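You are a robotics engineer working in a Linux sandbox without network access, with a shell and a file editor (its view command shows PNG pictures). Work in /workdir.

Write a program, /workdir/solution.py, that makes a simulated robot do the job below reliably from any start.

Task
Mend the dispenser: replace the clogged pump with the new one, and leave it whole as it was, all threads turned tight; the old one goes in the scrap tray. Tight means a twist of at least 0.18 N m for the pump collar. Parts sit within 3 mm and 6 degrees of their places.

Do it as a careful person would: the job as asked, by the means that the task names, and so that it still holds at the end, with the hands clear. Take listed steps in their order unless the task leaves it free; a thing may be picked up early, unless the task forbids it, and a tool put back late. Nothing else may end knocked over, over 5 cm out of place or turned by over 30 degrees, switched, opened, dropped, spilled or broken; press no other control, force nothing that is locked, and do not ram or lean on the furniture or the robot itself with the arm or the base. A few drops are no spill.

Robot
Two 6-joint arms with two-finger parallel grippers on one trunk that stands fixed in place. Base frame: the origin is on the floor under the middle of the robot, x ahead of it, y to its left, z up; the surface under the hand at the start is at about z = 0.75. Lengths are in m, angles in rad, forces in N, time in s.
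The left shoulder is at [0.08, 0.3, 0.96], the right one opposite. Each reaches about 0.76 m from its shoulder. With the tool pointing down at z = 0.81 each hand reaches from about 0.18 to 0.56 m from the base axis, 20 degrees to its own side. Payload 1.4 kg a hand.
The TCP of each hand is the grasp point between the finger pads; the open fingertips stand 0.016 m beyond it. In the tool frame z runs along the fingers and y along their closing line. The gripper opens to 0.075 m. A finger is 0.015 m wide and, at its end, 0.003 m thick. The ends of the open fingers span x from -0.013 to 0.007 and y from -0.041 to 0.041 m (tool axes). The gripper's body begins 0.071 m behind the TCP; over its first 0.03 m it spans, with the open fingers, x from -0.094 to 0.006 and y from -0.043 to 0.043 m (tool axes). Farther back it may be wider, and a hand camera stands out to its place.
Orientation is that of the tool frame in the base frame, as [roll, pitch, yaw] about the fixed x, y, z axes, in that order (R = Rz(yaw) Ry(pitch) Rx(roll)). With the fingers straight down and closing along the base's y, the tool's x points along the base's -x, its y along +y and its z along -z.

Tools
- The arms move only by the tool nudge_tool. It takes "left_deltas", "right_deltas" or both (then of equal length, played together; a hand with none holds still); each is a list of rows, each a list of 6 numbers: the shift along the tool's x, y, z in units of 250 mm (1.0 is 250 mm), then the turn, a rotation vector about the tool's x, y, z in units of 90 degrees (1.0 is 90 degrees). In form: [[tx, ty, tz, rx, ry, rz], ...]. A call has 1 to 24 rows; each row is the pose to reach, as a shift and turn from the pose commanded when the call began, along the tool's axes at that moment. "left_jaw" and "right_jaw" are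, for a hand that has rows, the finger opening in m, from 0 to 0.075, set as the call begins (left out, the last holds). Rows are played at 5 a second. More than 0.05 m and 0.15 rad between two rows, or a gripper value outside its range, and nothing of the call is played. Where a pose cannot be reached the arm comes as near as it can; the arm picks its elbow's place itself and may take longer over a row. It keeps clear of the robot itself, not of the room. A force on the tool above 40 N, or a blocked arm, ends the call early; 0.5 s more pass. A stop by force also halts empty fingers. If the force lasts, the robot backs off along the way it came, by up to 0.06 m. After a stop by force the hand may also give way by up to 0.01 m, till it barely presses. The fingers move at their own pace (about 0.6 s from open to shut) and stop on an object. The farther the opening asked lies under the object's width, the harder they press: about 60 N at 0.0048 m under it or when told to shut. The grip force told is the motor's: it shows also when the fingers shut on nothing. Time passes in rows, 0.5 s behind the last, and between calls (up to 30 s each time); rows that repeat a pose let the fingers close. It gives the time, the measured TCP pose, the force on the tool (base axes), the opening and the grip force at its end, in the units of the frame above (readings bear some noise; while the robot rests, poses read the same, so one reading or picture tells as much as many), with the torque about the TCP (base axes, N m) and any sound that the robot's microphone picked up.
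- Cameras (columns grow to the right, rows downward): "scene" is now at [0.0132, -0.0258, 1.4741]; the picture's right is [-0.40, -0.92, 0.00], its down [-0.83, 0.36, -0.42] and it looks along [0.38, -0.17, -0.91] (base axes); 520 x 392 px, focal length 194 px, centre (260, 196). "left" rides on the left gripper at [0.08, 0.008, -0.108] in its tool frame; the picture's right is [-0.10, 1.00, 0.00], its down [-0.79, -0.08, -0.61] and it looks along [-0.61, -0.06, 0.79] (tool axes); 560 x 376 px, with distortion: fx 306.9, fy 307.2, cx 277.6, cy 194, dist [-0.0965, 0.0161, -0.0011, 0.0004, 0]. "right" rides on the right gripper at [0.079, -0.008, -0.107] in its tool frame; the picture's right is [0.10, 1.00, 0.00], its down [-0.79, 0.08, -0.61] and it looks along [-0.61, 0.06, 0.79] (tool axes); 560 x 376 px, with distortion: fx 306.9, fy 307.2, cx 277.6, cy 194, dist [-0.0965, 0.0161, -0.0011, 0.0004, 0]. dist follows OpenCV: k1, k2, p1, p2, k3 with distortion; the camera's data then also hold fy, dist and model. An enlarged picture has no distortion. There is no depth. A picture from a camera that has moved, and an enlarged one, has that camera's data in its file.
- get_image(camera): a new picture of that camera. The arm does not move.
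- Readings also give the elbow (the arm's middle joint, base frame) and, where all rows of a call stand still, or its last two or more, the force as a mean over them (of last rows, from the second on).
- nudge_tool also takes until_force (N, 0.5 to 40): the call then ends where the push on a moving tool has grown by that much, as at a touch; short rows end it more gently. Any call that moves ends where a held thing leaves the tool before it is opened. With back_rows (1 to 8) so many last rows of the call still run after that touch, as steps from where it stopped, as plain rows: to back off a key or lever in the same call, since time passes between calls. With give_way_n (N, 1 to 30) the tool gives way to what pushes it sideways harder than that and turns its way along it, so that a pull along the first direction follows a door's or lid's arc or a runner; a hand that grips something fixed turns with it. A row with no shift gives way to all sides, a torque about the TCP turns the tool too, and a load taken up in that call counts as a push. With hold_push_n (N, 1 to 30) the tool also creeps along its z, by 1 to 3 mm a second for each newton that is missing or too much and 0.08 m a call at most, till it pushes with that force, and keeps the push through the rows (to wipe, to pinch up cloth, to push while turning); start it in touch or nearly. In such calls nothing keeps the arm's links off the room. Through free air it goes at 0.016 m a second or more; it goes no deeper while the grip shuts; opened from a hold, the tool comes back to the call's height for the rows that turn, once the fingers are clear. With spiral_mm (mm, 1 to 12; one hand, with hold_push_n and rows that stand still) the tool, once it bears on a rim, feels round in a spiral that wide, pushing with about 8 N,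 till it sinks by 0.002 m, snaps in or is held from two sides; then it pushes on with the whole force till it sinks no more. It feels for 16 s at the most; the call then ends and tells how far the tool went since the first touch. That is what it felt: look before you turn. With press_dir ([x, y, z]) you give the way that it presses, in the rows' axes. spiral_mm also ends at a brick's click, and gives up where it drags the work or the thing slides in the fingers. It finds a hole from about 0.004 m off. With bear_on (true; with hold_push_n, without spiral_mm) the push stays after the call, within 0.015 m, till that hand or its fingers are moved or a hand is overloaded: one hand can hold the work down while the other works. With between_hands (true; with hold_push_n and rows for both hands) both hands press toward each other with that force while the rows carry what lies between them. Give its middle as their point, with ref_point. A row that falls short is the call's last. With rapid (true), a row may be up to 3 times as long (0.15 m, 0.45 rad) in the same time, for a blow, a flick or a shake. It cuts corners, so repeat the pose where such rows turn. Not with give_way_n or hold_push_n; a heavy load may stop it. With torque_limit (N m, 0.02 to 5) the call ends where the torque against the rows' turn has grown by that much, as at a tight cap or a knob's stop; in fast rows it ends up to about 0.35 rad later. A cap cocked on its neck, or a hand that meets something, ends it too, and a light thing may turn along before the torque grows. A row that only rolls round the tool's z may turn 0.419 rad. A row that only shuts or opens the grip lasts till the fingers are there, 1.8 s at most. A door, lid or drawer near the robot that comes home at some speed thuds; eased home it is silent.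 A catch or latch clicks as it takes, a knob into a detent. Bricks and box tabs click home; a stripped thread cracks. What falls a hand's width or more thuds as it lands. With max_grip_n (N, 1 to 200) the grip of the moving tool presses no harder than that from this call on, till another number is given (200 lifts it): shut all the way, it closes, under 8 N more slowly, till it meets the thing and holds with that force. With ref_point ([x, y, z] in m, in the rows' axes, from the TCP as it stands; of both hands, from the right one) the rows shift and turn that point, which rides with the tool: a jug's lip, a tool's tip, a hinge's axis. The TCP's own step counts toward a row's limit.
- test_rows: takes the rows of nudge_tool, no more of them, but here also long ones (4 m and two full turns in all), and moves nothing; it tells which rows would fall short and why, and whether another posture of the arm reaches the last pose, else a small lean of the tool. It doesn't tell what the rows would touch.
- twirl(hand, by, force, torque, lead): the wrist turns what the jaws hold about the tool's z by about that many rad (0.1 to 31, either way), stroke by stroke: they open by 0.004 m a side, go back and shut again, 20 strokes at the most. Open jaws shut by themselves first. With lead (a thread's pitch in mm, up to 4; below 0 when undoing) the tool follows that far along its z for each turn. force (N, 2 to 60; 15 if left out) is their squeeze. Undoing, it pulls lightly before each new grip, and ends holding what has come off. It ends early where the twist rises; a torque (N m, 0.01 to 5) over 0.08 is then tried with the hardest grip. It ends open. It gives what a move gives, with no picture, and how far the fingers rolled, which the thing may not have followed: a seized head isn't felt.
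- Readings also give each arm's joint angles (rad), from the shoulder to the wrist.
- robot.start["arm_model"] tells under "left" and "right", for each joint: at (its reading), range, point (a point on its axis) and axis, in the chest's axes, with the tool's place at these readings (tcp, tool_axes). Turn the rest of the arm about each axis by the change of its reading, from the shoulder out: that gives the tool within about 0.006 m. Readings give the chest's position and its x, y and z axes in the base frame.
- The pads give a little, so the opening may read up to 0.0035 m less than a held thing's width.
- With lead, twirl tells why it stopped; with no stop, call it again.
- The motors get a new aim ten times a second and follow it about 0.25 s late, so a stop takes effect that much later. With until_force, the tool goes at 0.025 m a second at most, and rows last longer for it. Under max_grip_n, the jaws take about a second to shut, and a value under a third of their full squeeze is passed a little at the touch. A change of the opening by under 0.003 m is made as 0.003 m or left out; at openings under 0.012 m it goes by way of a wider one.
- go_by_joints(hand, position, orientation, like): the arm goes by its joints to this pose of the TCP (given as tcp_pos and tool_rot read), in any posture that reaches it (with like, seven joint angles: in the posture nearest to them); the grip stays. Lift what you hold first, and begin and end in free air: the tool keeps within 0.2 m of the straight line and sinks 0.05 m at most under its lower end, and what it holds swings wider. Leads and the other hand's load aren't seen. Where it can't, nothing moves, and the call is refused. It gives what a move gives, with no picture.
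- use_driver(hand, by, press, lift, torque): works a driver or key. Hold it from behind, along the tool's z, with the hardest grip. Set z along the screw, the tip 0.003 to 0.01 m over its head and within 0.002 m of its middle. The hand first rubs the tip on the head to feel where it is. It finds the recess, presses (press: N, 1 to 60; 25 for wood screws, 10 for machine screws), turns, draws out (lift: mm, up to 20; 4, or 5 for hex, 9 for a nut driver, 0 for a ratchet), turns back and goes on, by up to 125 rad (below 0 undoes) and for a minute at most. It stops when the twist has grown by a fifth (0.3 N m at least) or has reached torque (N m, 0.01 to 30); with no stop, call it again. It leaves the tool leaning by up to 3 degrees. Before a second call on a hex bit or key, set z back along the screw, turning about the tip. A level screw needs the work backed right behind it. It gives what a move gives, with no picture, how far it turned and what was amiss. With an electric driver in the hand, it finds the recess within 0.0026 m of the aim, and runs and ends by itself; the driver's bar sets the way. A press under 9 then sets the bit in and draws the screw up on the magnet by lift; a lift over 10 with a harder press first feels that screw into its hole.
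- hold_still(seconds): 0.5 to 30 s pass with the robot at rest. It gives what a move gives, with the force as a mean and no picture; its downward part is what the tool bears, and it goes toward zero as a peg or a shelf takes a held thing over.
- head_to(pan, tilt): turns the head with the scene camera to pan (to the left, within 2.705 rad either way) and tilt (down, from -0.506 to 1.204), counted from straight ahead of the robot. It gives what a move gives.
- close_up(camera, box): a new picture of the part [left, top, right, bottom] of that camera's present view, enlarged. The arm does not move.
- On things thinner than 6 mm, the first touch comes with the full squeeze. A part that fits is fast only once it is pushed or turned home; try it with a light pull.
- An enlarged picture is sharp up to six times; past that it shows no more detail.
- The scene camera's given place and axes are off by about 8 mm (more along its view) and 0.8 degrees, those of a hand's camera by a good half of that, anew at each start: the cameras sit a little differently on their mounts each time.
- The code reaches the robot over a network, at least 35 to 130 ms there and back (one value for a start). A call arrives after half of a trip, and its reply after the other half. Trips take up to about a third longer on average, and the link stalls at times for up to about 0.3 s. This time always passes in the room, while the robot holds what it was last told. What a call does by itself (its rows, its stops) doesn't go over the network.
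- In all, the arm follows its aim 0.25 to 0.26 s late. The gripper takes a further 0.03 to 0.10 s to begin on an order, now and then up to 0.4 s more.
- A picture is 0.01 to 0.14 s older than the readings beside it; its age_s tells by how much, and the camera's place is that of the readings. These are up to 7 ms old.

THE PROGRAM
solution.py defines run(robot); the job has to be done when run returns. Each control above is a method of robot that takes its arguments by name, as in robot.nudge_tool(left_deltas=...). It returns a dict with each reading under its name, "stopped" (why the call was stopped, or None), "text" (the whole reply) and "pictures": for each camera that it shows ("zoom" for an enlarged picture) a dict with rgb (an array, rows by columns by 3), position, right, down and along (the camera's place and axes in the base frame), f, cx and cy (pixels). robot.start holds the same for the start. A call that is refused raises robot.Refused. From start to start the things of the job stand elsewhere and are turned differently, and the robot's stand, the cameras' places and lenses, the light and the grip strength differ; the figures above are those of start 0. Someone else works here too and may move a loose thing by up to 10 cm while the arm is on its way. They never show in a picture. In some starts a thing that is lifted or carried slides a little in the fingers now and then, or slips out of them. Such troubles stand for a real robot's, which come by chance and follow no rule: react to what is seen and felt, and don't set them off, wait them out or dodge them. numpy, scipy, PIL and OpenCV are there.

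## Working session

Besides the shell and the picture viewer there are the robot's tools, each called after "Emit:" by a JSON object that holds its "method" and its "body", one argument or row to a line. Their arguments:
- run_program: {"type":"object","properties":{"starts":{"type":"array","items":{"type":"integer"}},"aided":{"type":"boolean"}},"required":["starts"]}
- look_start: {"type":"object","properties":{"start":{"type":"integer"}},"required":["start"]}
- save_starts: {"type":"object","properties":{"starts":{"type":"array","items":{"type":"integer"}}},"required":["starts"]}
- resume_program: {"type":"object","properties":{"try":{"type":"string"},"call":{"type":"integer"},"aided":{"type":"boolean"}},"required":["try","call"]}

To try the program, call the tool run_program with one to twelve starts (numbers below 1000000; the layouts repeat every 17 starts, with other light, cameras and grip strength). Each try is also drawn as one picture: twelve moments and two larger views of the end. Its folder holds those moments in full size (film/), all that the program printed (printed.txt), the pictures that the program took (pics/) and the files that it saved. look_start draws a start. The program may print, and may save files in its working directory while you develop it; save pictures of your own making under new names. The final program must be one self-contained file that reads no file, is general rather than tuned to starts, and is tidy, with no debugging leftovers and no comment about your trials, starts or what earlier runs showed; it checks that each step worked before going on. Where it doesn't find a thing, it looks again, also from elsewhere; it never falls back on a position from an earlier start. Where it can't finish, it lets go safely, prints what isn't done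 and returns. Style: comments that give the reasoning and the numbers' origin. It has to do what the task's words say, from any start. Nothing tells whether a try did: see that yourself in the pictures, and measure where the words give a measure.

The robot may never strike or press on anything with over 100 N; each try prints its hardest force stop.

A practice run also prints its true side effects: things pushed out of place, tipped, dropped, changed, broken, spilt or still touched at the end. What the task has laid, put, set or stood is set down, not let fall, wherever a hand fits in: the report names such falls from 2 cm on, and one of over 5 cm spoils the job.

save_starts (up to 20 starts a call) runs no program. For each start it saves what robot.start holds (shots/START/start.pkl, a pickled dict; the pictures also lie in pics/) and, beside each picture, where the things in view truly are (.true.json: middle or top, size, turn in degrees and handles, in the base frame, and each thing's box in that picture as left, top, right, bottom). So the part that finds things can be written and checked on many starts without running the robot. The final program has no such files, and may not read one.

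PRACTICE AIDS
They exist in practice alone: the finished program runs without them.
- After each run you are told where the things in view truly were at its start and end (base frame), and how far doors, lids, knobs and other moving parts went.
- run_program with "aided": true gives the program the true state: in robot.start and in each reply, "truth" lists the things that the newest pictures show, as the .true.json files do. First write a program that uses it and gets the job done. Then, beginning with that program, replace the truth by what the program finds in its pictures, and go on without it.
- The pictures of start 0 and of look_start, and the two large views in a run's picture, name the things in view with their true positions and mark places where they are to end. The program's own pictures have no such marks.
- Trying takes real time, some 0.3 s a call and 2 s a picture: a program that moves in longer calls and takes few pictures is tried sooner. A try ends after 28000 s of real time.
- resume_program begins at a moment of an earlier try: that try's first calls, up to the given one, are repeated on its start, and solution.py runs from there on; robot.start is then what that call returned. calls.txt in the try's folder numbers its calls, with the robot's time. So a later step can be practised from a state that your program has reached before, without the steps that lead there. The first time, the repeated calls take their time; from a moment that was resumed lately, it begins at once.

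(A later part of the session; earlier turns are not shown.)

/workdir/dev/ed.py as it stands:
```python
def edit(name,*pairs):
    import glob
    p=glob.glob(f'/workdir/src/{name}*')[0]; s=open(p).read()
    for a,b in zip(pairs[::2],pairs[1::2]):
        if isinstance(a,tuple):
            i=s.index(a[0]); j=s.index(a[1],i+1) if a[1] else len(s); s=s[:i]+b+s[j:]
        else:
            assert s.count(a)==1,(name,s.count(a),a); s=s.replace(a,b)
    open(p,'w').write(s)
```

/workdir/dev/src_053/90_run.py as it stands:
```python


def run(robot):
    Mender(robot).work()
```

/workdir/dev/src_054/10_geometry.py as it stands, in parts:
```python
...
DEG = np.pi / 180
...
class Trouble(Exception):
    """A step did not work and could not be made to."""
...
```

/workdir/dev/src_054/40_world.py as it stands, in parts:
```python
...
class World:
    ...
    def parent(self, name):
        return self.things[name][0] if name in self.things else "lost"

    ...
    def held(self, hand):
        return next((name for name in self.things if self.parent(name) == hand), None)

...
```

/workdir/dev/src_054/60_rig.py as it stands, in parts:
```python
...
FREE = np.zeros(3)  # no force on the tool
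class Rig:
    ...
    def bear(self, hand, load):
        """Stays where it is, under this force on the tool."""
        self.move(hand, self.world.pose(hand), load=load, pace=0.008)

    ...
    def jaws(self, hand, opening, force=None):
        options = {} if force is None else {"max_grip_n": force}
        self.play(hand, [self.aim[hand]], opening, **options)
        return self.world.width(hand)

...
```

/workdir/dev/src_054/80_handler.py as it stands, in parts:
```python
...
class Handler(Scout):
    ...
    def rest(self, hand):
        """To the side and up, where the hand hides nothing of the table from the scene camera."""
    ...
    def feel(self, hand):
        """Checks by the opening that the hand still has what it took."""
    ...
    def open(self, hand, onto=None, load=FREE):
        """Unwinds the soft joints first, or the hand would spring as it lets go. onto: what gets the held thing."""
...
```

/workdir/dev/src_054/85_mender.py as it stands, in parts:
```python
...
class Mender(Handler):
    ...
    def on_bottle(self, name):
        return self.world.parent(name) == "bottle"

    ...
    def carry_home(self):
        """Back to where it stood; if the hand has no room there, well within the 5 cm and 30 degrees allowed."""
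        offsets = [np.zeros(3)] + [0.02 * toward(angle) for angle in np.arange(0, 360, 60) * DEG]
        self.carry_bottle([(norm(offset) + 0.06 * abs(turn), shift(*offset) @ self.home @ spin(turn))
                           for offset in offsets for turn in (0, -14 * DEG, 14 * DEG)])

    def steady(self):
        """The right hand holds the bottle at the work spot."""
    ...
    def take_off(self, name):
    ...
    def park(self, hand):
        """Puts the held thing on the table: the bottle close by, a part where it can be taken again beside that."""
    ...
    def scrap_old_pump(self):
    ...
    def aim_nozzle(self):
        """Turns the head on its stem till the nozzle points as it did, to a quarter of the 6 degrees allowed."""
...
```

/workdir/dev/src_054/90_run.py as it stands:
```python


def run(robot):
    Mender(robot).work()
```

```bash
cd /workdir; cat src/60_rig.py; cat dev/slip.py; cat dev/dbg.py | head -120; cat build.sh
```

```text
# --------------------------------------------------------------------- rig

FREE = np.zeros(3)  # no force on the tool


class Rig:
    """The robot, moved in true coordinates."""

    WIND_UP = 0.055  # m that the command may lead the tool; from 0.06 m the robot takes the arm for blocked
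    ROW_UNITS = np.repeat([0.25, np.pi / 2], 3)

    def __init__(self, robot):
        self.robot, self.world = robot, World(robot.start)
        self.space = Space(self.world)
        self.aim = dict(self.world.read)  # the commanded poses, from which rows count
        self.heard = ""

    def call(self, name, **arguments):
        try:
            reply = getattr(self.robot, name)(**arguments)
        except self.robot.Refused as refusal:
            raise Trouble(f"the robot refused {name}: {refusal}")
        self.world.note(reply)
        self.heard += str(reply.get("heard", ""))
        return reply

    def force(self, hand):
        return np.array(self.world.readings[hand + "_contact_force"])

    def rows(self, hand, aims):
        return {hand + "_deltas": [list(untwist(inv(self.aim[hand]) @ T) / self.ROW_UNITS) for T in aims]}

    def play(self, hand, aims, jaw=None, **options):
        """Commands one pose after the other."""
        if jaw is not None:
            options[hand + "_jaw"] = float(jaw)
        for first in range(0, len(aims), 24):
            part = aims[first:first + 24]
            reply = self.call("nudge_tool", **self.rows(hand, part), **options)
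            self.aim[hand] = part[-1]
            if reply["stopped"] or "out of reach" in reply["text"]:
                # A stop leaves both hands commanded to where they are.
                self.aim.update({h: self.world.read[h] for h in (HANDS if reply["stopped"] else [hand])})
                raise Trouble(f"the {hand} hand was stopped: {reply['stopped'] or 'out of reach'}")

    def aim_for(self, hand, goal, load):
        """The command that brings a hand to a true frame.

        load: the force on the tool there, which the soft joints must be wound
        up against. With None they stay wound up as they are."""
        read, now, aim = self.world.as_read(hand, goal), self.world.read[hand], self.aim[hand]
        if load is None:
            return frame(read[:3, :3] @ now[:3, :3].T @ aim[:3, :3], aim[:3, 3] + read[:3, 3] - now[:3, 3])
        chain = self.world.chains[hand]
        q, _ = chain.solve(read, self.world.q[hand])
        T, _, J = chain.forward(q)
        return read @ inv(T) @ chain.forward(q - J[:3].T @ load / chain.STIFFNESS)[0]

    def move(self, hand, *goals, load=None, pace=0.03, **options):
        """In straight lines through true frames, `pace` metres a row."""
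        aims = [self.aim[hand]]
        for goal in goals:
            aims += self.world.chains[hand].line(aims[-1], self.aim_for(hand, goal, load), pace)
        self.play(hand, aims[1:] + aims[-1:] * (2 if len(aims) > 4 else 0), **options)  # a long move rings out

    def edge_to(self, hand, goal, skip=()):
        """A short move. At the end of its reach the hand leans and shifts, in the plane between its fingers."""
        heading, lean, roll = angles_of(goal)
        changes = sorted(lattice([0, 0.02, -0.02], np.array([0, 12, -12, 24, -24]) * DEG).reshape(-1, 2),
                         key=lambda change: np.abs(change) @ [1, 0.08])
        for k, (ahead, more) in enumerate(changes):
            T = tool(goal[:3, 3] + ahead * toward(heading), heading, lean + more, roll)
            if k == 0 or self.space.room(hand, [T], self.world.width(hand), skip) > -3 * MM:
                aims = self.world.chains[hand].line(self.aim[hand], self.aim_for(hand, T, FREE), 0.02)
                if "short" not in self.call("test_rows", **self.rows(hand, aims))["text"]:
                    return self.move(hand, T, load=FREE, pace=0.01)
        raise Trouble(f"the {hand} arm is at the end of its reach")

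    def bear(self, hand, load):
        """Stays where it is, under this force on the tool."""
        self.move(hand, self.world.pose(hand), load=load, pace=0.008)

    def settle(self, hand, goal, within=MM):
        """The soft joints stop short, so the rest of the way is asked for again."""
        for _ in range(4):
            now = self.world.pose(hand)
            miss = (goal - now)[:3, 3] * [1, 1, 0.4]  # friction holds the height more loosely
            if norm(miss) < within and norm(untwist(inv(now) @ goal)[3:]) < 15 * within:
                return
            if norm(self.force(hand)) > 14:  # friction and the bottle give up to 10 N
                self.bear(hand, FREE)
                raise Trouble(f"something is in the {hand} hand's way")
            self.move(hand, goal)

    def travel(self, hand, goal, jaw=None, load=FREE, skip=(), pace=0.03):
        """To a true frame by a free way."""
        opening = max(self.world.width(hand), jaw or 0)
        self.move(hand, *self.space.route(hand, goal, opening, skip), load=load, jaw=jaw, pace=pace)
        if norm(self.world.place(hand) - goal[:3, 3]) > 0.02:
            raise Trouble(f"something holds the {hand} hand back")

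    def jaws(self, hand, opening, force=None):
        options = {} if force is None else {"max_grip_n": force}
        self.play(hand, [self.aim[hand]], opening, **options)
        return self.world.width(hand)

    def lower(self, hand, goal, depth=0.012):
        """Down the vertical through a true frame till the hand is held up, `depth` past it at most.

        Returns how far above the frame it stopped. Friction both stalls the joints for a
        while and reads as up to 3 N, so it takes a stall and a push together."""
        above = lambda: self.world.place(hand)[2] - goal[2, 3]
        still, step = 0, 0.004
        while above() > -depth and still < (2 if self.force(hand)[2] > 3 else 12):
            before = above()
            self.move(hand, shift(z=before - step) @ goal, pace=0.004)
            still = still + 1 if before - above() < 0.35 * step else 0
        return above()

import zlib
PARTS=['old pump','new pump','head','collar','cover','new pump']
def run(robot):
    rng=np.random.default_rng(zlib.crc32(robot.start['pictures']['scene']['rgb'].tobytes()))
    part=PARTS[rng.integers(len(PARTS))]; count=[int(rng.integers(1 if 'pump' in part else 2))]; frac=rng.uniform(.25,.85)
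    class M(Mender):
        def play(m,hand,aims,jaw=None,**o):
            play=super().play
            if m.world.held(hand)==part and count[0]>=0 and norm((aims[-1]-m.aim[hand])[:2,3])>.06:
                count[0]-=1
                if count[0]<0:
                    k=max(int(frac*(len(aims)-2)),1); play(hand,aims[:k],jaw,**o)
                    Log.say('!! DROP',part,np.round(m.world.place(part),3)); print('DROP',part,np.round(m.world.place(part),3))
                    play(hand,[aims[k]],min(GRIPS[part].width+.012,.075)); play(hand,[aims[k]],0)
                    return play(hand,aims[k:],jaw,**o)
            return play(hand,aims,jaw,**o)
    M(robot).work()
import pickle,copy,sys,traceback
np.set_printoptions(precision=2,suppress=True,linewidth=170)
TN={'bottle':'hand wash dispenser','cover':'dust cover','head':'pump head','collar':'pump collar','old pump':'clogged pump','new pump':'new pump','spares':'green spares tray','scrap':'scrap tray'}
def truth_pose(t): return standing(t['centre'],t['yaw']*DEG,t['foot_top_z'][0])
def drawfit(view,fit,text='',sc=1):
    im=cv2.resize(view.rgb,None,fx=sc,fy=sc,interpolation=cv2.INTER_CUBIC)
    if hasattr(fit,'marks'):
        for u,g in zip(fit.where,fit.good): cv2.circle(im,tuple(int(round(v)) for v in (u+.5)*sc-.5),1,(0,255,0) if g else (255,0,255),-1)
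    cv2.putText(im,text,(3,im.shape[0]-6),0,0.42,(255,255,0),1,cv2.LINE_AA)
    return im
def tile(ims,cols,out='/workdir/m.png'):
    h=max(i.shape[0] for i in ims);w=max(i.shape[1] for i in ims)
    W=np.zeros((h*((len(ims)+cols-1)//cols),w*cols,3),np.uint8)
    for k,i in enumerate(ims): W[h*(k//cols):h*(k//cols)+i.shape[0],w*(k%cols):w*(k%cols)+i.shape[1]]=i
    cv2.imwrite(out,W[...,::-1])
_Fit_init=Fit.__init__
def _fi(self,view,bodies,scene,z,*a,**k):
    _Fit_init(self,view,bodies,scene,z,*a,**k)
    if hasattr(self,'marks'): self.where=self.marks.pixels(scene(self.z)[0])
Fit.__init__=_fi
def shares(fit): return ' '.join('%s %.2f/%d'%(n,fit.share[n],fit.gain[n]) for n in fit.share)
class Log:
    """dev only: logs every call, and world + picture at each match."""
    lines=[]; looks=[]; calls=[]; truth={}; n=0; pic=None; tag=''
    @classmethod
    def say(c,*a):
        c.lines.append(' '.join(str(x) for x in a)); open('log.txt','w').write('\n'.join(c.lines)+'\n')
    @classmethod
    def save(c): pickle.dump(c.states,open('states.pkl','wb')); pickle.dump(c.looks,open('looks.pkl','wb')); pickle.dump(c.calls,open('calls.pkl','wb'))
def extra(r): return ' | '.join(l for l in r['text'].split('\n') if l.strip() and not any(l.startswith(k) for k in('t:','left_','right_','chest','head pan','left joints','right joints','truth')))[:400]
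if 'Rig' in globals():
    _call=Rig.call
    def _c(self,name,**kw):
        r=_call(self,name,**kw); Log.n+=1
        Log.calls.append((name,kw,{a:b for a,b in r.items() if a not in('pictures','arm_model')}))
        if r.get('truth'):
            for t in r['truth']: Log.truth[t['name']]=dict(t,n=Log.n)
        for k,p in (r.get('pictures') or {}).items():
            Log.pic=dict({a:b for a,b in p.items() if a!='rgb'},file='%03d_%s.png'%(Log.n,k))
        if name not in("get_image","close_up","test_rows"):
            h=kw.get('hand') or ('right' if 'right_deltas' in kw else 'left')
            o={k:(np.round(v,3).tolist() if not isinstance(v,(str,bool)) else v) for k,v in kw.items() if 'deltas' not in k and k!='hand'}
            d=kw.get(h+'_deltas')
            if h+'_tcp_pos' in r:
                Log.say(' #%d t%.0f %s %s'%(Log.n,r['t'],name[:5],h[0]),'' if d is None else '%dx%s'%(len(d),np.round(np.array(d[-1])*[250,250,250,90,90,90],1).tolist()),o or '','p',np.round(self.world.place(h)*1e3,1).tolist(),'F',r[h+'_contact_force'],'Mz',r[h+'_moment'][2],'w %.1f g %.0f'%(r[h+'_width']*1e3,r[h+'_grip_force']),extra(r))
        return r
    Rig.call=_c
    _match=World.match
    def _m(self,camera,view,names,*a,**k):
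        st={k_:copy.deepcopy(v) for k_,v in self.__dict__.items() if k_ not in('chains','readings')}
        st['readings']={a_:b for a_,b in self.readings.items() if a_ not in('pictures','truth','arm_model','text')}
        if Log.pic and sum(e['n']==Log.n for e in Log.looks[-8:])<6: Log.looks.append(dict(n=Log.n,tag=Log.tag,camera=camera,names=list(names),pic=Log.pic,state=st,truth=dict(Log.truth)))
        fit,basis=_match(self,camera,view,names,*a,**k)
        if Log.pic: Log.say(' #%d look %s x%.1f z2 %.0f'%(Log.n,camera,view.f/307,fit.z@fit.z),shares(fit))
        return fit,basis
    World.match=_m
def tell(rig,*names):
    for n in names:
        t=Log.truth.get(TN[n]); s='    = %s'%n
        if n in rig.world.things:
            T=rig.world.pose(n); s+=' est %s yaw %.0f tilt %.1f'%(np.round(T[:3,3]*1e3,1).tolist(),yaw_of(T)/DEG,tilt_of(T)/DEG)
        if t: s+=' TRUE(#%d) %s z %s yaw %s tilt %s'%(t['n'],t['centre'],t['foot_top_z'],t['yaw'],t['tilt'])
        Log.say(s)

def state_of(m):
    w={k:v for k,v in m.world.__dict__.items() if k not in('chains','readings')}
    w['chains']={h:c.__dict__ for h,c in m.world.chains.items()}
    w['readings']={a:b for a,b in m.world.readings.items() if a not in('pictures','truth','arm_model','text')}
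    own={k:v for k,v in m.__dict__.items() if k not in('robot','world','space','lenses','rise','survey')}
    return dict(world=w,own=own,bumps=m.space.bumps,maps=(m.space.to_edge.astype(np.float16),m.space.to_clutter.astype(np.float16)),lenses={c:(v.f,v.centre,v.size) for c,v in m.lenses.items()},n=Log.n)
def restore(robot,S):
    m=Mender.__new__(Mender); m.robot=robot; m.fallen=set(); m.__dict__.update(S['own']); w=m.world=World.__new__(World); w.__dict__.update(S['world']); w.chains={}
    for h,d in S['world']['chains'].items(): w.chains[h]=Chain.__new__(Chain); w.chains[h].__dict__.update(d)
    m.space=Space(w); m.space.bumps=list(S.get("bumps",[])); m.space.to_edge,m.space.to_clutter=[a.astype(float) for a in S['maps']]; m.lenses={}
    for c,(f,ce,si) in S['lenses'].items(): v=m.lenses[c]=View.__new__(View); v.f,v.centre,v.size=f,ce,si
    Log.base=S['n']+S.get('base',0)
    return m
Log.states={}; Log.base=0; Log.depth=0
def _step(name):
    f=getattr(Mender,name)
    def g(self,*a,**k):
        if name=='steady' and self.steadied or name=='release' and not self.steadied: return f(self,*a,**k)
        label=name+' '+' '.join(x for x in a if isinstance(x,str))
        Log.say('>>',label,'@%d'%Log.n,'t%.0f'%self.world.readings.get('t',0)); Log.states.setdefault(Log.n,pickle.dumps(dict(state_of(self),base=Log.base)))
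        if name=='withdraw': Log.say('!! TROUBLE',sys.exc_info()[1],[(t.name,t.lineno) for t in traceback.extract_tb(sys.exc_info()[2])if t.name not in('g','_c')][2:])
        r=f(self,*a,**k)
        if name in('survey',): tell(self,'bottle','spares','scrap')
        if name in('carry_bottle','steady'): tell(self,'bottle')
        if name in('sits_right','take_off','repark','find_attitude'): tell(self,a[0])
        if name=='locate': tell(self,a[2])
        if name=='find_nozzle': tell(self,'head','bottle')
        return r
    setattr(Mender,name,g)
if 'Mender' in globals():
    for _n in('survey','carry_bottle','steady','take_off','park','scrap_old_pump','put_on','screw_on','release','fetch','way_on','withdraw','sits_right','set_down','unscrew','find_nozzle','aim_nozzle','make_room','find_attitude','repark','let_go','locate'):
        if hasattr(Mender,_n): _step(_n)

if 'Mender' in globals():
    _put=World.put
    def _p(self,name,parent,T,sigma):
        if sigma is World.SEATED and name in self.things and self.parent(name)=='bottle' and Log.n: Log.say('SEATED',name,untwist(inv(T)@self.between('bottle',name))*[1e3,1e3,1e3,57,57,57])
        _put(self,name,parent,T,sigma)
    World.put=_p
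if 'Mender' in globals():
    _lower=Rig.lower
    def _l(self,hand,goal,*a,**k):
        r=_lower(self,hand,goal,*a,**k); Log.say('LOWER %.1f'%(r*1e3)); return r
    Rig.lower=_l
#!/bin/bash
# build.sh            -> final solution.py
# build.sh dev [exp]  -> with logging hooks (and an experiment instead of 90_run.py)
cd /workdir
if [ "$1" = dev ]; then
  cat src/[0-8]*.py dev/dbg.py ${2:-src/90_run.py} dev/wrap.py > solution.py
else cat src/[0-9]*.py > solution.py; fi
python3 -m py_compile solution.py && rm -rf __pycache__ && wc -l solution.py
```

```bash
cd /workdir; sed -n 292,308p src/85_mender.py; cat src/70_scout.py; cat dev/resume.py
```

```text
    def find_nozzle(self, tried=None):
        """Looks at the head, from other sides if need be, till it is plain where its nozzle points. Returns the fit."""
        world = self.world
        for fit in self.close_looks("head", [] if tried is None else tried):
            turn = nozzle_turn(fit.view, inv(world.camera("left")) @ world.pose("head"))
            if turn is not None:
                world.rehang("head", world.parent("head"), spin(turn))
                return fit
        raise Trouble("the head's nozzle is not to be seen")

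    def take_off(self, name):
        world = self.world
        self.steady()
        if name == "collar":
            return self.unscrew()
        if name == "head":  # it turns at a touch, but its place is with the nozzle over a side of the bottle


# ------------------------------------------------------------------- scout

def novelty(heading, tried):
    """A cost for looking in much the same direction as before."""
    return sum(0.01 * (1 + np.cos(heading - old)) ** 2 for old in tried)


class Scout(Rig):
    """The robot's eyes."""

    SEEN = 0.42  # share of an outline that lies on edges; where the thing isn't, chance gives up to 0.3
    SURE = 0.62  # below this, a wider search may well find a better place
    FAR = 0.5 * MM, 4 * MM, 15 * MM  # how far a thing is taken to have moved unseen, at each wider search

    def __init__(self, robot):
        super().__init__(robot)
        self.astray = {"scrap", "spares", "bottle"}  # things that have to be looked for
        self.fallen = set()  # parts that may not be upright any more
        self.lenses = {camera: View(picture) for camera, picture in robot.start["pictures"].items()}

    def whole_picture(self, camera):
        return self.world.note_view(camera, View(self.call("get_image", camera=camera)["pictures"][camera]))

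    def picture(self, camera, points, margin):
        """A picture, enlarged to some points of the room and `margin` metres round them."""
        lens, points = self.lenses[camera], apply(inv(self.world.camera(camera)), points)
        pixels, pad = lens.pixels(points), lens.f * margin / max(points[:, 2].min(), 0.05)
        low, high = np.clip([pixels.min(0) - pad, pixels.max(0) + pad], 0, lens.size)
        size = lens.size * np.clip(((high - low) / lens.size).max(), 1 / 6 if camera == "scene" else 1 / 3, 1)
        if size[0] > 0.85 * lens.size[0]:
            return self.whole_picture(camera)
        corner = np.clip((low + high - size) / 2, 0, lens.size - size)
        reply = self.call("close_up", camera=camera, box=[int(v) for v in np.r_[corner, corner + size]])
        return self.world.note_view(camera, View(reply["pictures"]["zoom"]))

    def see(self, camera, *names, around=None, margin=0.012):
        """Looks at things and all that is on them. Returns the fit if they are there, give or take a little.

        around: points to enlarge the picture to, if not to all of these things."""
        world = self.world
        roots = list(dict.fromkeys(map(world.root, names)))
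        names = [name for root in roots for name in world.family(root)]
        view = self.picture(camera, world.skin(*names) if around is None else around, margin)
        tries, known, doubted = [], world.P, Counter()
        for far in self.FAR:
            world.P = known.copy()
            if camera in HANDS:  # the gears' play, and the picture's age
                world.loosen(camera + " rest", min(far, 3 * MM) * np.repeat([1, 4], 3))
            for root in roots:
                world.shake(root, self.FAR[doubted[root]])
            fit, basis = world.match(camera, view, names)
            if len(tries) < 2 or fit.found > self.SURE:  # so wide a search always finds something
                tries.append((fit.score - 3 * sum(doubted.values()), world.P, fit, basis))
            poor = [root for root in roots if fit.share[root] < self.SURE]
            if not poor:
                break
            doubted.update(poor)
        _, world.P, fit, basis = max(tries, key=lambda entry: entry[0])
        if fit.found < self.SEEN or fit.score < 6:
            world.P = known
            return None
        world.accept(fit, basis)
        return fit

    def must_see(self, camera, name, *more, **options):
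        """As see; the second picture, if one is needed, is a wider one."""
        fit = self.see(camera, name, *more, **options) or self.see(camera, name, *more, margin=0.04)
        if not fit:
            if self.world.parent(self.world.root(name)) is None:
                self.astray.add(self.world.root(name))
            raise Trouble(f"the {name} is not where it was")
        return fit

    def choose(self, camera, name, suspects, least=SEEN):
        """Tries a thing in several places. Keeps the best and returns its frame, if one is good.

        suspects: (picture, parent, frame, doubt) of each."""
        world, tries = self.world, []
        with world.supposing():
            for view, *place in suspects:
                world.put(name, *place)
                fit, basis = world.match(camera, view, world.family(name))
                if min(fit.found, fit.share[name]) > least and fit.gain[name] > 6:
                    tries.append((fit.gain[name] - 0.5 * fit.z @ fit.z, place, fit, basis))
        if not tries:
            return None
        _, place, fit, basis = max(tries, key=lambda entry: entry[0])
        world.put(name, *place)
        world.accept(fit, basis)
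        self.astray.discard(name)
        return place[1]

    def table_picture(self):
        """The part of the table that the hands reach, and a little more."""
        self.call("head_to", pan=0, tilt=1.1)
        self.whole_picture("scene")  # for where the camera is now
        return self.picture("scene", lattice([0.17, 0.7], [-0.62, 0.56], [TABLE_Z]).reshape(-1, 3), 0)

    def on_table(self, camera, overview, name):
        """Suspects for a lost thing, picked by colour, each place in a picture that is enlarged to it."""
        world, places = self.world, []
        if SHAPES[name][0].colour:
            for T in likely_places(overview, world.camera(camera), name):
                if name == "bottle":  # of a square's four like turns, the last known one is kept
                    off = yaw_of(world.pose(name)) - yaw_of(T)
                    T = T @ spin(off - wrap(off, np.pi / 2))
                places.append([T @ spin(turn * DEG) for turn in range(-45, 45, 15)])  # a fit mends 8 degrees
        else:
            turned = list(attitudes(name)) if name in self.fallen else [np.eye(4)]
            places = self.space.patches(camera, overview, name, turned)
        for frames in places:
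            view = self.picture(camera, skin([pair for T in frames for pair in bulk_at(name, T)]), 0.04)
            # The height is left loose at first: an outline that is 1 % too large would put it 7 mm too near.
            yield from ((view, None, T, doubt(10, 5, 0.5, 8)) for T in frames)

    def fallen_back(self, camera, name):
        """Suspects for a part that may have dropped onto the bottle or into the block that it was over."""
        world, last = self.world, self.world.pose(name)
        for parent, z in (("bottle", SEAT.get(name)), ("spares", SPARE_SEAT if name == "new pump" else None)):
            if z and norm((last - world.pose(parent))[:2, 3]) < 0.04 and (fit := self.see(camera, parent, margin=0.06)):
                turn = spin(yaw_of(last) - yaw_of(world.pose(parent)))
                yield from ((fit.view, parent, shift(z=z + more) @ turn, doubt(1, 3, 3, 5)) for more in (0, 0.01))

    def in_scrap(self, camera):
        """Suspects for the old pump in the scrap tray."""
        fit = self.see(camera, "scrap")
        return [(fit.view, "scrap", lying_in_scrap(0, y, turn * DEG), doubt(11, 2, 1, 8)) for turn in range(0, 360, 15)
                if fit for y in ((-0.025, 0, 0.025) if abs(wrap(turn, 180)) <= 15 else (0,))]

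    def check_scrap(self):
        """The old pump counts as in the tray only if all of it is within the rim."""
        world, rim = self.world, SHAPES["scrap"][0].points.max(0)
        if (np.abs(apply(inv(world.pose("scrap")), world.skin("old pump"))) > rim)[:, :2].any():
            world.rehang("old pump", None)

    def locate(self, camera, overview, name):
        """Looks for a lost thing wherever it may be. Tells whether it was found."""
        suspects = [*self.on_table(camera, overview, name), *self.fallen_back(camera, name)]
        T = self.choose(camera, name, suspects + (self.in_scrap(camera) if name == "old pump" else []))
        if T is not None and self.world.parent(name) is None:
            self.world.shake(name, 3 * MM)
            self.world.rests(name, T)
        elif self.world.parent(name) == "scrap":
            self.check_scrap()
        return T is not None

    def lookouts(self, place):
        """Takes a hand, high over all things, to one side of a place after the other. Yields the hand."""
        tried = [bearing(place)]  # the head's camera has looked that way
        views = [(heading, tool([*(place - distance * toward(heading))[:2], 1.05], heading, lean * DEG))
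                 for heading in np.arange(0, 360, 15) * DEG for distance, lean in ((0.11, 0), (0.2, 15), (0.3, 25))]
        for _ in range(3):
            options = [(novelty(heading, tried), (hand, T))
                       for hand in HANDS if not self.world.held(hand) for heading, T in views]
            hand, goal = best(options, lambda option: self.space.room(option[0], option[1:], 0.075), 0,
                              "there is no other side to look from")
            tried.append(angles_of(goal)[0])
            self.travel(hand, goal, jaw=0.075)
            yield hand

# resume.py RUN N [body.py]: dev build that goes on from the state saved at call N of RUN
import sys,pickle,glob,base64,zlib,subprocess
d=sorted(glob.glob(f'/workdir/runs/{sys.argv[1]}*'))[0]; S=pickle.load(open(d+'/states.pkl','rb'))[int(sys.argv[2])]
body=open(sys.argv[3]).read() if len(sys.argv)>3 else 'def go(m):\n    m.rise=lambda:0; s=m.survey\n    def first(): m.survey=s\n    m.survey=first; m.work()\n'
open('/workdir/dev/_resume.py','w').write(f"\nimport base64,zlib\nSTATE=pickle.loads(zlib.decompress(base64.b64decode({base64.b64encode(zlib.compress(S))!r})))\n{body}\ndef run(robot): go(restore(robot,STATE))\n")
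subprocess.run(['/workdir/build.sh','dev','dev/_resume.py']); s=pickle.loads(S); print(d.split('/')[-1],'call',s['n']+s['base'])
```

```bash
cd /workdir; ls runs | tail -8; ls /tmp/*.py; tail -n 32 dev/_resume.py | cut -c1-200 | grep -v STATE=; cat /tmp/touch.py
```

```text
054_start112
054_start113
054_start114
054_start115
055_start115
056_start115
057_start115
058_start113
/tmp/a.py
/tmp/b.py
/tmp/body.py
/tmp/c.py
/tmp/e.py
/tmp/e1.py
/tmp/e2.py
/tmp/e3.py
/tmp/e4.py
/tmp/e5.py
/tmp/s8.py
/tmp/seq.py
/tmp/sol_dev.py
/tmp/touch.py
/tmp/unused.py

import base64,zlib
def go(m):
    w=m.world
    m.proceed()
    base=yaw_of(w.pose('head'))
    for off in range(-180,180,30):
        try:
            goal=grip_frame('head',w.pose('head'),base+off*DEG,12*DEG)
            if m.grip_room('left','head',back(goal,.03))<0: Log.say('>> NOROOM',off); continue
            m.travel('left',m.stance('left',goal,.04,.06),jaw=.04); Log.say('>> VIEW',off,Log.n)
            m.see('left','head',margin=.035); m.see('left','head',around=w.skin('head'),margin=.02); tell(m,'head','bottle')
        except Trouble as t: Log.say('>>',off,t)
    m.rest('left')

def run(robot): go(restore(robot,STATE))
from L import *
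import re
for run in sys.argv[1:]:
  for d in sorted(glob.glob(f'/workdir/runs/{run}*')):
    C=pickle.load(open(d+'/calls.pkl','rb')); steps=[(int(n),s) for s,n in re.findall(r'>> (.*?)\s*@(\d+)',open(d+'/log.txt').read())]; out={}
    for i,(name,kw,r) in enumerate(C,1):
        if name!='nudge_tool': continue
        h='right' if 'right_deltas' in kw else 'left'
        F,M=np.array(r[h+'_contact_force']),np.array(r[h+'_moment'])
        if (r[h+'_grip_force']<3 and (norm(F)>9 or norm(M)>.45)) or norm(M[:2])>.7:
            out.setdefault(([s for n,s in steps if n<i][-1:]or['-'])[0]+'/'+h[0]+('o' if r[h+'_grip_force']<3 else 'g'),[]).append((i,round(norm(F)),round(norm(M),1)))
    print(d[-12:],{k:(len(v),max(v,key=lambda x:x[2])) for k,v in out.items()})
```

```bash
cd /workdir; head -c 3500 runs/057_start115/log.txt; echo; echo ....; grep -n "jaws\|max_grip" runs/057_start115/log.txt | head -20 | cut -c1-220; cat runs/057_start115/printed.txt | head -30; cat /tmp/body.py
```

```text
 #1 look left x2.3 z2 0 bottle 0.00/0 collar 0.00/0 head 0.00/0 cover 0.00/0 new pump 0.00/0
 #1 look left x2.3 z2 0 bottle 0.00/0 collar 0.00/0 head 0.00/0 cover 0.00/0 new pump 0.00/0
 #1 look left x2.3 z2 0 bottle 0.00/0 collar 0.00/0 head 0.00/0 cover 0.00/0 new pump 0.00/0
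 #2 t928 nudge l 24x[117.7, -311.5, 29.1, -3.7, -20.6, -8.2] {'left_jaw': 0.075} p [316.6, 112.9, 903.3] F [-0.9, 0.6, 0.1] Mz -0.02 w 74.6 g 0 
 #3 t929 nudge l 1x[0.0, 0.0, 0.0, 0.0, 0.0, 0.0] {'left_jaw': 0.075} p [316.7, 112.8, 903.4] F [0.3, 0.5, -0.8] Mz 0.02 w 74.6 g 0 
 #4 look left x1.2 z2 1 bottle 0.88/43 collar 0.84/11 head 0.79/20 cover 0.68/16 new pump 1.00/7
 #5 t931 nudge l 6x[22.0, -0.9, 53.6, -0.2, -24.1, 0.7] {'left_jaw': 0.075} p [338.3, 129.1, 849.3] F [0.7, -0.6, -0.6] Mz 0.0 w 74.6 g 0 
 #6 look left x1.1 z2 1 bottle 0.93/60 collar 0.65/4 head 1.00/26 cover 0.88/17 new pump 0.90/4
 #7 t932 nudge l 2x[0.7, 1.8, 15.2, -0.2, -0.5, 0.4]  p [348.1, 138.6, 840.5] F [-0.5, -0.7, 0.5] Mz 0.02 w 74.6 g 0 
 #8 look left x1.4 z2 1 bottle 0.95/82 collar 0.84/10 head 0.91/6 cover 1.00/13 new pump 0.73/2
 #9 t934 nudge l 1x[-2.7, 0.6, 2.5, 0.4, -0.1, -0.7]  p [349.8, 141.0, 839.9] F [-0.1, -1.6, -0.2] Mz 0.02 w 74.6 g 0 
 #10 t934 nudge l 1x[-1.9, -1.2, 0.3, 0.1, 0.3, -0.0]  p [352.1, 140.9, 841.7] F [-0.7, -2.1, 0.6] Mz 0.02 w 74.6 g 0 
 #11 t935 nudge l 2x[0.8, 0.5, 7.2, -0.1, 0.1, -0.1]  p [357.0, 145.6, 839.7] F [0.4, -0.6, 0.1] Mz 0.02 w 74.6 g 0 
 #12 t937 nudge l 3x[1.7, -0.0, 10.2, -0.4, 0.3, -0.2]  p [365.7, 149.7, 837.0] F [0.2, -2.1, -0.9] Mz -0.01 w 74.6 g 0 
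 #13 t938 nudge l 3x[2.7, 2.0, 10.4, -0.3, -0.2, 0.4]  p [371.7, 155.5, 832.0] F [-1.1, -1.6, 1.0] Mz 0.05 w 74.6 g 0 
 #14 look left x1.2 z2 1 bottle 0.87/77 collar 0.88/13 head 0.75/1 cover 1.00/10 new pump 0.67/2
 #15 t939 nudge l 1x[0.5, 2.7, 0.0, -0.3, 0.2, 0.6]  p [370.4, 157.6, 829.8] F [-0.5, -1.1, -0.5] Mz 0.05 w 74.6 g 0 
 #16 t940 nudge l 1x[-1.3, -1.1, -0.3, -0.2, -0.0, -0.3]  p [370.3, 157.3, 831.2] F [0.3, 0.7, -0.4] Mz -0.02 w 74.6 g 0 
 #17 t940 nudge l 1x[0.0, -0.9, 0.4, 0.2, -0.3, -0.3]  p [371.1, 156.6, 830.8] F [0.2, 0.2, 0.1] Mz -0.02 w 74.6 g 0 
 #18 t942 nudge l 1x[0.0, 0.0, 0.0, 0.0, 0.0, 0.0] {'max_grip_n': 40, 'left_jaw': 0.0} p [371.0, 156.9, 830.6] F [-0.8, 0.0, 0.3] Mz -0.01 w 57.8 g 36 
 #19 t944 nudge l 7x[-36.3, -3.6, -7.7, 0.1, -3.4, -2.0]  p [370.1, 158.7, 850.5] F [-0.6, -0.1, -4.0] Mz -0.03 w 57.8 g 35 
 #20 look left x1.0 z2 1 bottle 0.90/53 collar 0.84/10 head 0.00/0 cover 1.00/8 new pump 0.80/2
>> set_down left @20 t944
 #21 t948 nudge l 11x[-18.0, -132.9, 14.0, 17.8, 1.0, 2.8]  p [464.8, 66.3, 861.2] F [0.1, -0.4, -4.1] Mz 0.01 w 57.8 g 35 
 #22 look left x1.0 z2 0 bottle 0.84/46 collar 0.93/12 head 0.50/0 cover 0.88/6 new pump 0.60/1
 #23 t949 nudge l 1x[5.1, 0.9, 3.0, -0.3, 0.5, 0.6]  p [465.1, 67.7, 854.8] F [-2.3, 3.6, -2.9] Mz 0.0 w 57.8 g 35 
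 #24 t950 nudge l 2x[3.5, -0.5, 2.3, -0.0, -0.1, 0.0]  p [466.3, 68.4, 849.8] F [-0.9, -0.6, -3.0] Mz 0.03 w 57.8 g 35 
 #25 t951 nudge l 2x[3.9, -0.8, 1.0, 0.2, -0.3, -0.3]  p [468.2, 66.1, 846.6] F [-1.1, 0.4, -3.9] Mz -0.04 w 57.8 g 34 
 #26 t952 nudge l 2x[4.1, 2.0, 0.1, -0.1, 0.2, 0.4]  p [467.0, 67.7, 843.2] F [0.6, -0.5, -3.6] Mz 0.03 w 57.8 g 35 
 #27 t952 nudge l 2x[4.0, 0.0, 0.6, -0.2, 0.2, 0.1]  p [465.8, 68.1, 838.7] F [-1.4, 1.2, -4.0] Mz 0.02 w 57.8 g 35 
 #28 t954 nudge l 2x[3.8, -0.7, 1.5, 0.1, -0.2, -0.3]  p [465.8, 68.4, 833.9] F [-0.5, 0.0, -3.6] Mz -0.01 w 57.8 g 36 
 #29 t954 nudge l 
....
20: #18 t942 nudge l 1x[0.0, 0.0, 0.0, 0.0, 0.0, 0.0] {'max_grip_n': 40, 'left_jaw': 0.0} p [371.0, 156.9, 830.6] F [-0.8, 0.0, 0.3] Mz -0.01 w 57.8 g 36 
59: #55 t978 nudge l 1x[0.0, 0.0, 0.0, 0.0, 0.0, 0.0] {'max_grip_n': 40, 'left_jaw': 0.0} p [468.9, 65.7, 830.8] F [-0.2, 0.0, -0.1] Mz 0.03 w 57.8 g 36 
78: #72 t996 nudge l 1x[0.0, 0.0, 0.0, 0.0, 0.0, 0.0] {'max_grip_n': 3, 'left_jaw': 0.0} p [375.2, 157.0, 831.0] F [1.2, -0.5, 0.3] Mz -0.03 w 58.0 g 7 
95: #89 t1010 nudge l 1x[0.0, 0.0, 0.0, 0.0, 0.0, 0.0] {'max_grip_n': 40, 'left_jaw': 0.0} p [375.6, 156.8, 829.8] F [0.5, 0.4, -0.7] Mz 0.0 w 57.8 g 35 
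134: #126 t1046 nudge l 1x[0.0, 0.0, 0.0, 0.0, 0.0, 0.0] {'max_grip_n': 40, 'left_jaw': 0.0} p [466.1, 64.8, 829.8] F [-1.0, -0.5, 0.9] Mz -0.05 w 57.8 g 36 
157: #147 t1068 nudge l 1x[0.0, 0.0, 0.0, 0.0, 0.0, 0.0] {'max_grip_n': 3, 'left_jaw': 0.0} p [375.7, 157.0, 830.2] F [0.4, -0.9, -0.5] Mz 0.0 w 58.0 g 7 
174: #164 t1082 nudge l 1x[0.0, 0.0, 0.0, 0.0, 0.0, 0.0] {'max_grip_n': 40, 'left_jaw': 0.0} p [375.9, 158.1, 829.8] F [-0.7, 1.2, 0.2] Mz 0.02 w 57.8 g 35 
197: #185 t1105 nudge l 1x[0.0, 0.0, 0.0, 0.0, 0.0, 0.0] {'max_grip_n': 3, 'left_jaw': 0.0} p [467.1, 66.3, 830.0] F [0.9, -0.8, -0.3] Mz -0.01 w 58.0 g 8 
214: #202 t1119 nudge l 1x[0.0, 0.0, 0.0, 0.0, 0.0, 0.0] {'max_grip_n': 40, 'left_jaw': 0.0} p [469.6, 66.0, 830.3] F [-0.7, -0.4, 1.3] Mz -0.02 w 57.8 g 36 
250: #236 t1151 nudge l 1x[0.0, 0.0, 0.0, 0.0, 0.0, 0.0] {'max_grip_n': 40, 'left_jaw': 0.0} p [376.2, 157.0, 829.8] F [-0.5, -3.2, 0.5] Mz 0.04 w 57.8 g 36 
286: #270 t1185 nudge l 1x[0.0, 0.0, 0.0, 0.0, 0.0, 0.0] {'max_grip_n': 40, 'left_jaw': 0.0} p [469.7, 66.0, 833.5] F [-1.3, 0.1, 1.5] Mz -0.01 w 57.8 g 35 
307: #289 t1205 nudge l 1x[0.0, 0.0, 0.0, 0.0, 0.0, 0.0] {'max_grip_n': 3, 'left_jaw': 0.0} p [375.2, 157.4, 833.5] F [1.7, -1.1, -0.6] Mz -0.02 w 58.0 g 7 
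328: #310 t1222 nudge l 1x[0.0, 0.0, 0.0, 0.0, 0.0, 0.0] {'max_grip_n': 40, 'left_jaw': 0.0} p [375.8, 157.2, 832.6] F [-0.4, 0.9, 2.5] Mz -0.02 w 57.8 g 36 
366: #346 t1258 nudge l 1x[0.0, 0.0, 0.0, 0.0, 0.0, 0.0] {'max_grip_n': 40, 'left_jaw': 0.0} p [469.5, 63.4, 831.5] F [-0.4, -0.4, 0.6] Mz -0.02 w 57.8 g 34 
386: #364 t1278 nudge l 1x[0.0, 0.0, 0.0, 0.0, 0.0, 0.0] {'max_grip_n': 3, 'left_jaw': 0.0} p [375.8, 157.8, 833.8] F [0.9, -0.8, -0.9] Mz -0.01 w 58.0 g 7 
404: #382 t1292 nudge l 1x[0.0, 0.0, 0.0, 0.0, 0.0, 0.0] {'max_grip_n': 40, 'left_jaw': 0.0} p [376.4, 157.5, 831.5] F [0.5, 0.2, -0.3] Mz 0.02 w 57.8 g 36 
427: #403 t1314 nudge l 1x[0.0, 0.0, 0.0, 0.0, 0.0, 0.0] {'max_grip_n': 3, 'left_jaw': 0.0} p [467.5, 67.4, 833.4] F [1.6, -1.8, 0.1] Mz 0.0 w 58.0 g 6 
444: #420 t1329 nudge l 1x[0.0, 0.0, 0.0, 0.0, 0.0, 0.0] {'max_grip_n': 40, 'left_jaw': 0.0} p [467.5, 65.8, 831.3] F [-0.4, -0.7, 0.2] Mz 0.04 w 57.8 g 36 
479: #453 t1360 nudge l 1x[0.0, 0.0, 0.0, 0.0, 0.0, 0.0] {'max_grip_n': 40, 'left_jaw': 0.0} p [376.2, 156.9, 831.2] F [0.2, 2.1, 0.3] Mz 0.0 w 57.8 g 36 
515: #487 t1393 nudge l 1x[0.0, 0.0, 0.0, 0.0, 0.0, 0.0] {'max_grip_n': 40, 'left_jaw': 0.0} p [468.8, 65.8, 833.0] F [-0.4, 0.0, 0.8] Mz 0.02 w 57.8 g 35 
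def go(m):
    w=m.world
    m.proceed()
    base=yaw_of(w.pose('head'))
    for off in range(-180,180,30):
        try:
            goal=grip_frame('head',w.pose('head'),base+off*DEG,12*DEG)
            if m.grip_room('left','head',back(goal,.03))<0: Log.say('>> NOROOM',off); continue
            m.travel('left',m.stance('left',goal,.04,.06),jaw=.04); Log.say('>> VIEW',off,Log.n)
            m.see('left','head',margin=.035); m.see('left','head',around=w.skin('head'),margin=.02); tell(m,'head','bottle')
        except Trouble as t: Log.say('>>',off,t)
    m.rest('left')
```

```bash
cd /workdir/dev; cat > /tmp/e.py <<'EOF'
from ed import edit
edit('80', '''        self.feel(hand)
        self.open(hand)
        if settled is not None:''', '''        self.feel(hand)
        if name == "bottle":  # let go from a hard squeeze, it rocks, and that swings the head on its stem
            self.bear(hand, FREE)
            self.jaws(hand, 0, 3)
        self.open(hand)
        if settled is not None:''',
'''for k in range(4)], (78, 68, 58)''', '''for k in range(4)], (FLAT, 67, 58)''',
'''        up, short = 76 + 0.5 * (78 - lean / DEG), 12 + 0.15 * (78 - lean / DEG)''',
'''        up, short = 77 + 0.5 * (FLAT - lean / DEG), 12.3 + 0.15 * (FLAT - lean / DEG)''',
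'''BOTTLE_WEIGHT = 4.5  # N; the parts weigh next to nothing
''','''BOTTLE_WEIGHT = 4.5  # N; the parts weigh next to nothing
FLAT = 76  # degrees that a hand can lean on the bottle, with its camera about 1 cm over the table
''')
edit('85', '''heading, 78 * DEG)''', '''heading, FLAT * DEG)''',
('''    def proceed(self):''', '''        for name in self.STACK:
            if name not in self.fitted:'''),
'''    def strip(self, *names):
        """Sees to it that these parts are on the table."""
        for name in names:
            if self.on_bottle(name):
                self.take_off(name)
            if self.world.held("left") == name:
                self.park("left")

    def proceed(self):
        world = self.world
        if world.parent("old pump") in ("bottle", "right"):
            self.strip("cover", "head", "collar")
            self.scrap_old_pump()
        if "bottle" in self.fallen and "head" in self.fitted:
            # The jolt may have swung the head, whose nozzle can't be made out through the cover.
            self.fitted.discard("cover")
            self.strip("cover")
            self.steady()
            self.aim_nozzle()
        self.fallen.discard("bottle")
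''',
'''            self.carry_home()
            self.rest("right")
''', '''            self.carry_home()
            self.rest("right")
        self.check_snap()
''',
'''        if name == "cover" and self.heard.rfind("snap") <= self.heard.rfind("pop"):
            raise Trouble("the cover has not snapped home")
''', '''        if name == "cover":
            self.check_snap()

    def check_snap(self):
        """A loose cover stands only 1 mm higher than a fast one, so this goes by the last sound that it made."""
        if self.heard.rfind("snap") <= self.heard.rfind("pop"):
            self.fitted.discard("cover")
            raise Trouble("the cover is not snapped home")
''')
EOF
PYTHONPATH=.:$PYTHONPATH python3 /tmp/e.py; cd ..; diff -r src dev/src_054; grep -n "78" src/*.py | head -20
```

```text
diff -r src/80_handler.py dev/src_054/80_handler.py
10d9
< FLAT = 76  # degrees that a hand can lean on the bottle, with its camera about 1 cm over the table
19c18
<         up, short = 77 + 0.5 * (FLAT - lean / DEG), 12.3 + 0.15 * (FLAT - lean / DEG)
---
>         up, short = 76 + 0.5 * (78 - lean / DEG), 12 + 0.15 * (78 - lean / DEG)
55c54
<         headings, leans = [(0, yaw_of(T) + k * np.pi / 2) for k in range(4)], (FLAT, 67, 58)
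---
>         headings, leans = [(0, yaw_of(T) + k * np.pi / 2) for k in range(4)], (78, 68, 58)
243,245d241
<         if name == "bottle":  # let go from a hard squeeze, it rocks, and that swings the head on its stem
<             self.bear(hand, FREE)
<             self.jaws(hand, 0, 3)
diff -r src/85_mender.py dev/src_054/85_mender.py
63,70d62
<     def strip(self, *names):
<         """Sees to it that these parts are on the table."""
<         for name in names:
<             if self.on_bottle(name):
<                 self.take_off(name)
<             if self.world.held("left") == name:
<                 self.park("left")
< 
74c66,70
<             self.strip("cover", "head", "collar")
---
>             for name in ("cover", "head", "collar"):
>                 if self.on_bottle(name):
>                     self.take_off(name)
>                 if world.held("left") == name:
>                     self.park("left")
76,82d71
<         if "bottle" in self.fallen and "head" in self.fitted:
<             # The jolt may have swung the head, whose nozzle can't be made out through the cover.
<             self.fitted.discard("cover")
<             self.strip("cover")
<             self.steady()
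<             self.aim_nozzle()
<         self.fallen.discard("bottle")
92d80
<         self.check_snap()
179c167
<         return shift(*-0.011 * toward(heading)) @ grip_frame("bottle", T, heading, FLAT * DEG)
---
>         return shift(*-0.011 * toward(heading)) @ grip_frame("bottle", T, heading, 78 * DEG)
619,626c607,608
<         if name == "cover":
<             self.check_snap()
< 
<     def check_snap(self):
<         """A loose cover stands only 1 mm higher than a fast one, so this goes by the last sound that it made."""
<         if self.heard.rfind("snap") <= self.heard.rfind("pop"):
<             self.fitted.discard("cover")
<             raise Trouble("the cover is not snapped home")
---
>         if name == "cover" and self.heard.rfind("snap") <= self.heard.rfind("pop"):
>             raise Trouble("the cover has not snapped home")
src/20_shapes.py:112:    "cover": [lathe((0, 27), (78, 27), clear=True, creases=[1], weight=0.6)],
```

```bash
cd /workdir/dev; cat > /tmp/e.py <<'EOF'
from ed import edit
edit('80', '''        if name == "bottle":  # let go from a hard squeeze, it rocks, and that swings the head on its stem
            self.bear(hand, FREE)
            self.jaws(hand, 0, 3)
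''', '',
'''            self.bear(hand, load)
        if self.world.held(hand):
''', '''            self.bear(hand, load)
            if self.world.held(hand) == "bottle":  # let go from a hard squeeze it rocks, which swings the loose head
                self.jaws(hand, 0, 3)
        if self.world.held(hand):
''')
EOF
PYTHONPATH=.:$PYTHONPATH python3 /tmp/e.py; cd ..; ./build.sh dev; awk 'length>120' src/*.py; cat dev/sum.sh
```

```text
2470 solution.py
#!/bin/bash
# sum.sh RUN : troubles, sounds and seats of all tries of a run
for d in /workdir/runs/$1*; do echo "== $(basename $d) $(grep -c . $d/calls.txt) calls"; grep -E '^!!|heard|Error|stopped|out of reach' $d/log.txt | grep -Ev 'heard: (pop|snap) *$' | sed -e 's/, /,/g; s/\.0,/,/g' | cut -c1-${2:-260} | head -${3:-8}; done
```

Emit:
{"method": "run_program", "body": {
  "starts": [116,127]
}}

```text
start 116: the program ran to its end; ended at 893 s after 717 calls; force stops 0; side effects: none; picture: runs/059_start116/film.png
truly, at the start (base frame, m): hand wash dispenser middle [0.451, 0.198, 0.81], turned -114.0 degrees; new pump middle [0.425, 0.348, 0.826], turned -80.0 degrees; pump head middle [0.447, 0.2, 0.904], turned -114.0 degrees; pump collar middle [0.451, 0.198, 0.867], turned -114.0 degrees; dust cover middle [0.451, 0.198, 0.884], turned -114.0 degrees; disp scrap top [0.33, -0.266, 0.754], turned -120.0 degrees; scrap tray middle [0.33, -0.266, 0.759], turned -120.0 degrees; green spares tray middle [0.425, 0.348, 0.793], turned -80.0 degrees; crumpled wet wipe middle [0.594, -0.176, 0.762], its own corners [[0.528, -0.137, 0.778], [0.56, -0.213, 0.753], [0.63, -0.23, 0.77], [0.619, -0.133, 0.753]], 54% lying open; fresh wet wipe middle [0.64, -0.291, 0.76], its own corners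 [[0.564, -0.272, 0.76], [0.565, -0.31, 0.76], [0.715, -0.31, 0.76], [0.714, -0.272, 0.76]], 65% lying open; pack of wet wipes middle [0.64, -0.292, 0.759]; plastic basket middle [0.673, -0.243, 0.788], turned -90.0 degrees; leaflet middle [0.611, 0.161, 0.883], turned -90.0 degrees; dish cloth middle [0.543, -0.592, 0.751], its own corners [[0.448, -0.493, 0.751], [0.443, -0.681, 0.751], [0.631, -0.688, 0.751], [0.637, -0.5, 0.751]], 100% lying open; folded wet wipe middle [0.708, -0.17, 0.755], its own corners [[0.675, -0.132, 0.753], [0.674, -0.132, 0.753], [0.675, -0.133, 0.754], [0.676, -0.132, 0.754]], 27% lying open
truly, at the end (base frame, m): hand wash dispenser middle [0.455, 0.203, 0.81], turned -115.0 degrees; new pump middle [0.454, 0.204, 0.839], turned -95.0 degrees; pump head middle [0.451, 0.206, 0.904], turned -114.0 degrees; pump collar middle [0.455, 0.203, 0.867], turned -105.0 degrees; dust cover middle [0.455, 0.203, 0.884], turned -149.0 degrees; clogged pump middle [0.328, -0.27, 0.764], turned 164.0 degrees; disp scrap top [0.33, -0.266, 0.754], turned -120.0 degrees; green spares tray middle [0.424, 0.348, 0.793], turned -80.0 degrees; scrap tray middle [0.33, -0.266, 0.759], turned -120.0 degrees; dish cloth middle [0.543, -0.592, 0.751], its own corners [[0.448, -0.493, 0.751], [0.443, -0.681, 0.751], [0.631, -0.688, 0.751], [0.637, -0.5, 0.751]], 100% lying open
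truly, parts that move: spray bottle trigger turns from 0 (shut) to 20 (open) degrees: -0 at the start, -0 to -0 on the way, -0 at the end
the dispenser is mended

start 127: the program ran to its end; ended at 976 s after 787 calls; force stops 0; side effects: none; picture: runs/059_start127/film.png
truly, at the start (base frame, m): hand wash dispenser middle [0.341, -0.074, 0.81], turned -81.0 degrees; new pump middle [0.409, 0.167, 0.826], turned -57.0 degrees; pump head middle [0.337, -0.074, 0.904], turned -81.0 degrees; pump collar middle [0.341, -0.074, 0.867], turned -81.0 degrees; dust cover middle [0.341, -0.074, 0.884], turned -81.0 degrees; disp scrap top [0.332, -0.357, 0.754], turned -88.0 degrees; scrap tray middle [0.332, -0.357, 0.759], turned -88.0 degrees; green spares tray middle [0.409, 0.167, 0.793], turned -57.0 degrees; crumpled wet wipe middle [0.594, -0.326, 0.762], its own corners [[0.528, -0.287, 0.778], [0.56, -0.363, 0.753], [0.63, -0.38, 0.77], [0.619, -0.283, 0.753]], 54% lying open; pack of wet wipes middle [0.64, -0.442, 0.759]; plastic basket middle [0.673, -0.393, 0.788], turned -90.0 degrees; leaflet middle [0.643, 0.093, 0.883], turned -84.0 degrees; folded wet wipe middle [0.708, -0.32, 0.755], its own corners [[0.675, -0.282, 0.753], [0.674, -0.282, 0.753], [0.675, -0.283, 0.754], [0.676, -0.282, 0.754]], 27% lying open
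truly, at the end (base frame, m): hand wash dispenser middle [0.348, -0.076, 0.81], turned -81.0 degrees; new pump middle [0.348, -0.075, 0.839], turned -158.0 degrees; pump head middle [0.344, -0.075, 0.904], turned -81.0 degrees; pump collar middle [0.348, -0.076, 0.867], turned -87.0 degrees; dust cover middle [0.348, -0.076, 0.884], turned -124.0 degrees; clogged pump middle [0.327, -0.352, 0.764], turned 171.0 degrees; disp scrap top [0.326, -0.356, 0.754], turned -89.0 degrees; scrap tray middle [0.326, -0.356, 0.759], turned -89.0 degrees; green spares tray middle [0.408, 0.167, 0.793], turned -57.0 degrees; crumpled wet wipe middle [0.594, -0.326, 0.762], its own corners [[0.528, -0.287, 0.778], [0.56, -0.363, 0.753], [0.63, -0.38, 0.77], [0.619, -0.283, 0.753]], 54% lying open; fresh wet wipe middle [0.64, -0.441, 0.76], its own corners [[0.564, -0.422, 0.76], [0.565, -0.46, 0.76], [0.715, -0.46, 0.76], [0.714, -0.422, 0.76]], 65% lying open; pack of wet wipes middle [0.64, -0.442, 0.759]
the dispenser is mended
```

```bash
cd /workdir; dev/sum.sh 059; cd dev; PYTHONPATH=.:$PYTHONPATH python3 /tmp/touch.py 059; cd ..; grep '>>' runs/059_start116/log.txt | tail -12;  grep '>>' runs/059_start127/log.txt | tail -8
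```

```text
== 059_start116 717 calls
== 059_start127 787 calls
059_start116 {}
059_start127 {}
>> find_nozzle  @561 t718
>> way_on head @575 t737
>> aim_nozzle  @604 t767
>> find_nozzle  @604 t767
>> sits_right head @606 t767
>> put_on cover @610 t767
>> fetch cover @610 t767
>> way_on cover @625 t785
>> sits_right cover @665 t824
>> release  @670 t831
>> carry_bottle  @676 t844
>> set_down left @690 t863
>> sits_right head @675 t846
>> put_on cover @679 t846
>> fetch cover @679 t846
>> way_on cover @694 t865
>> sits_right cover @731 t901
>> release  @736 t908
>> carry_bottle  @742 t922
>> set_down left @758 t942
```

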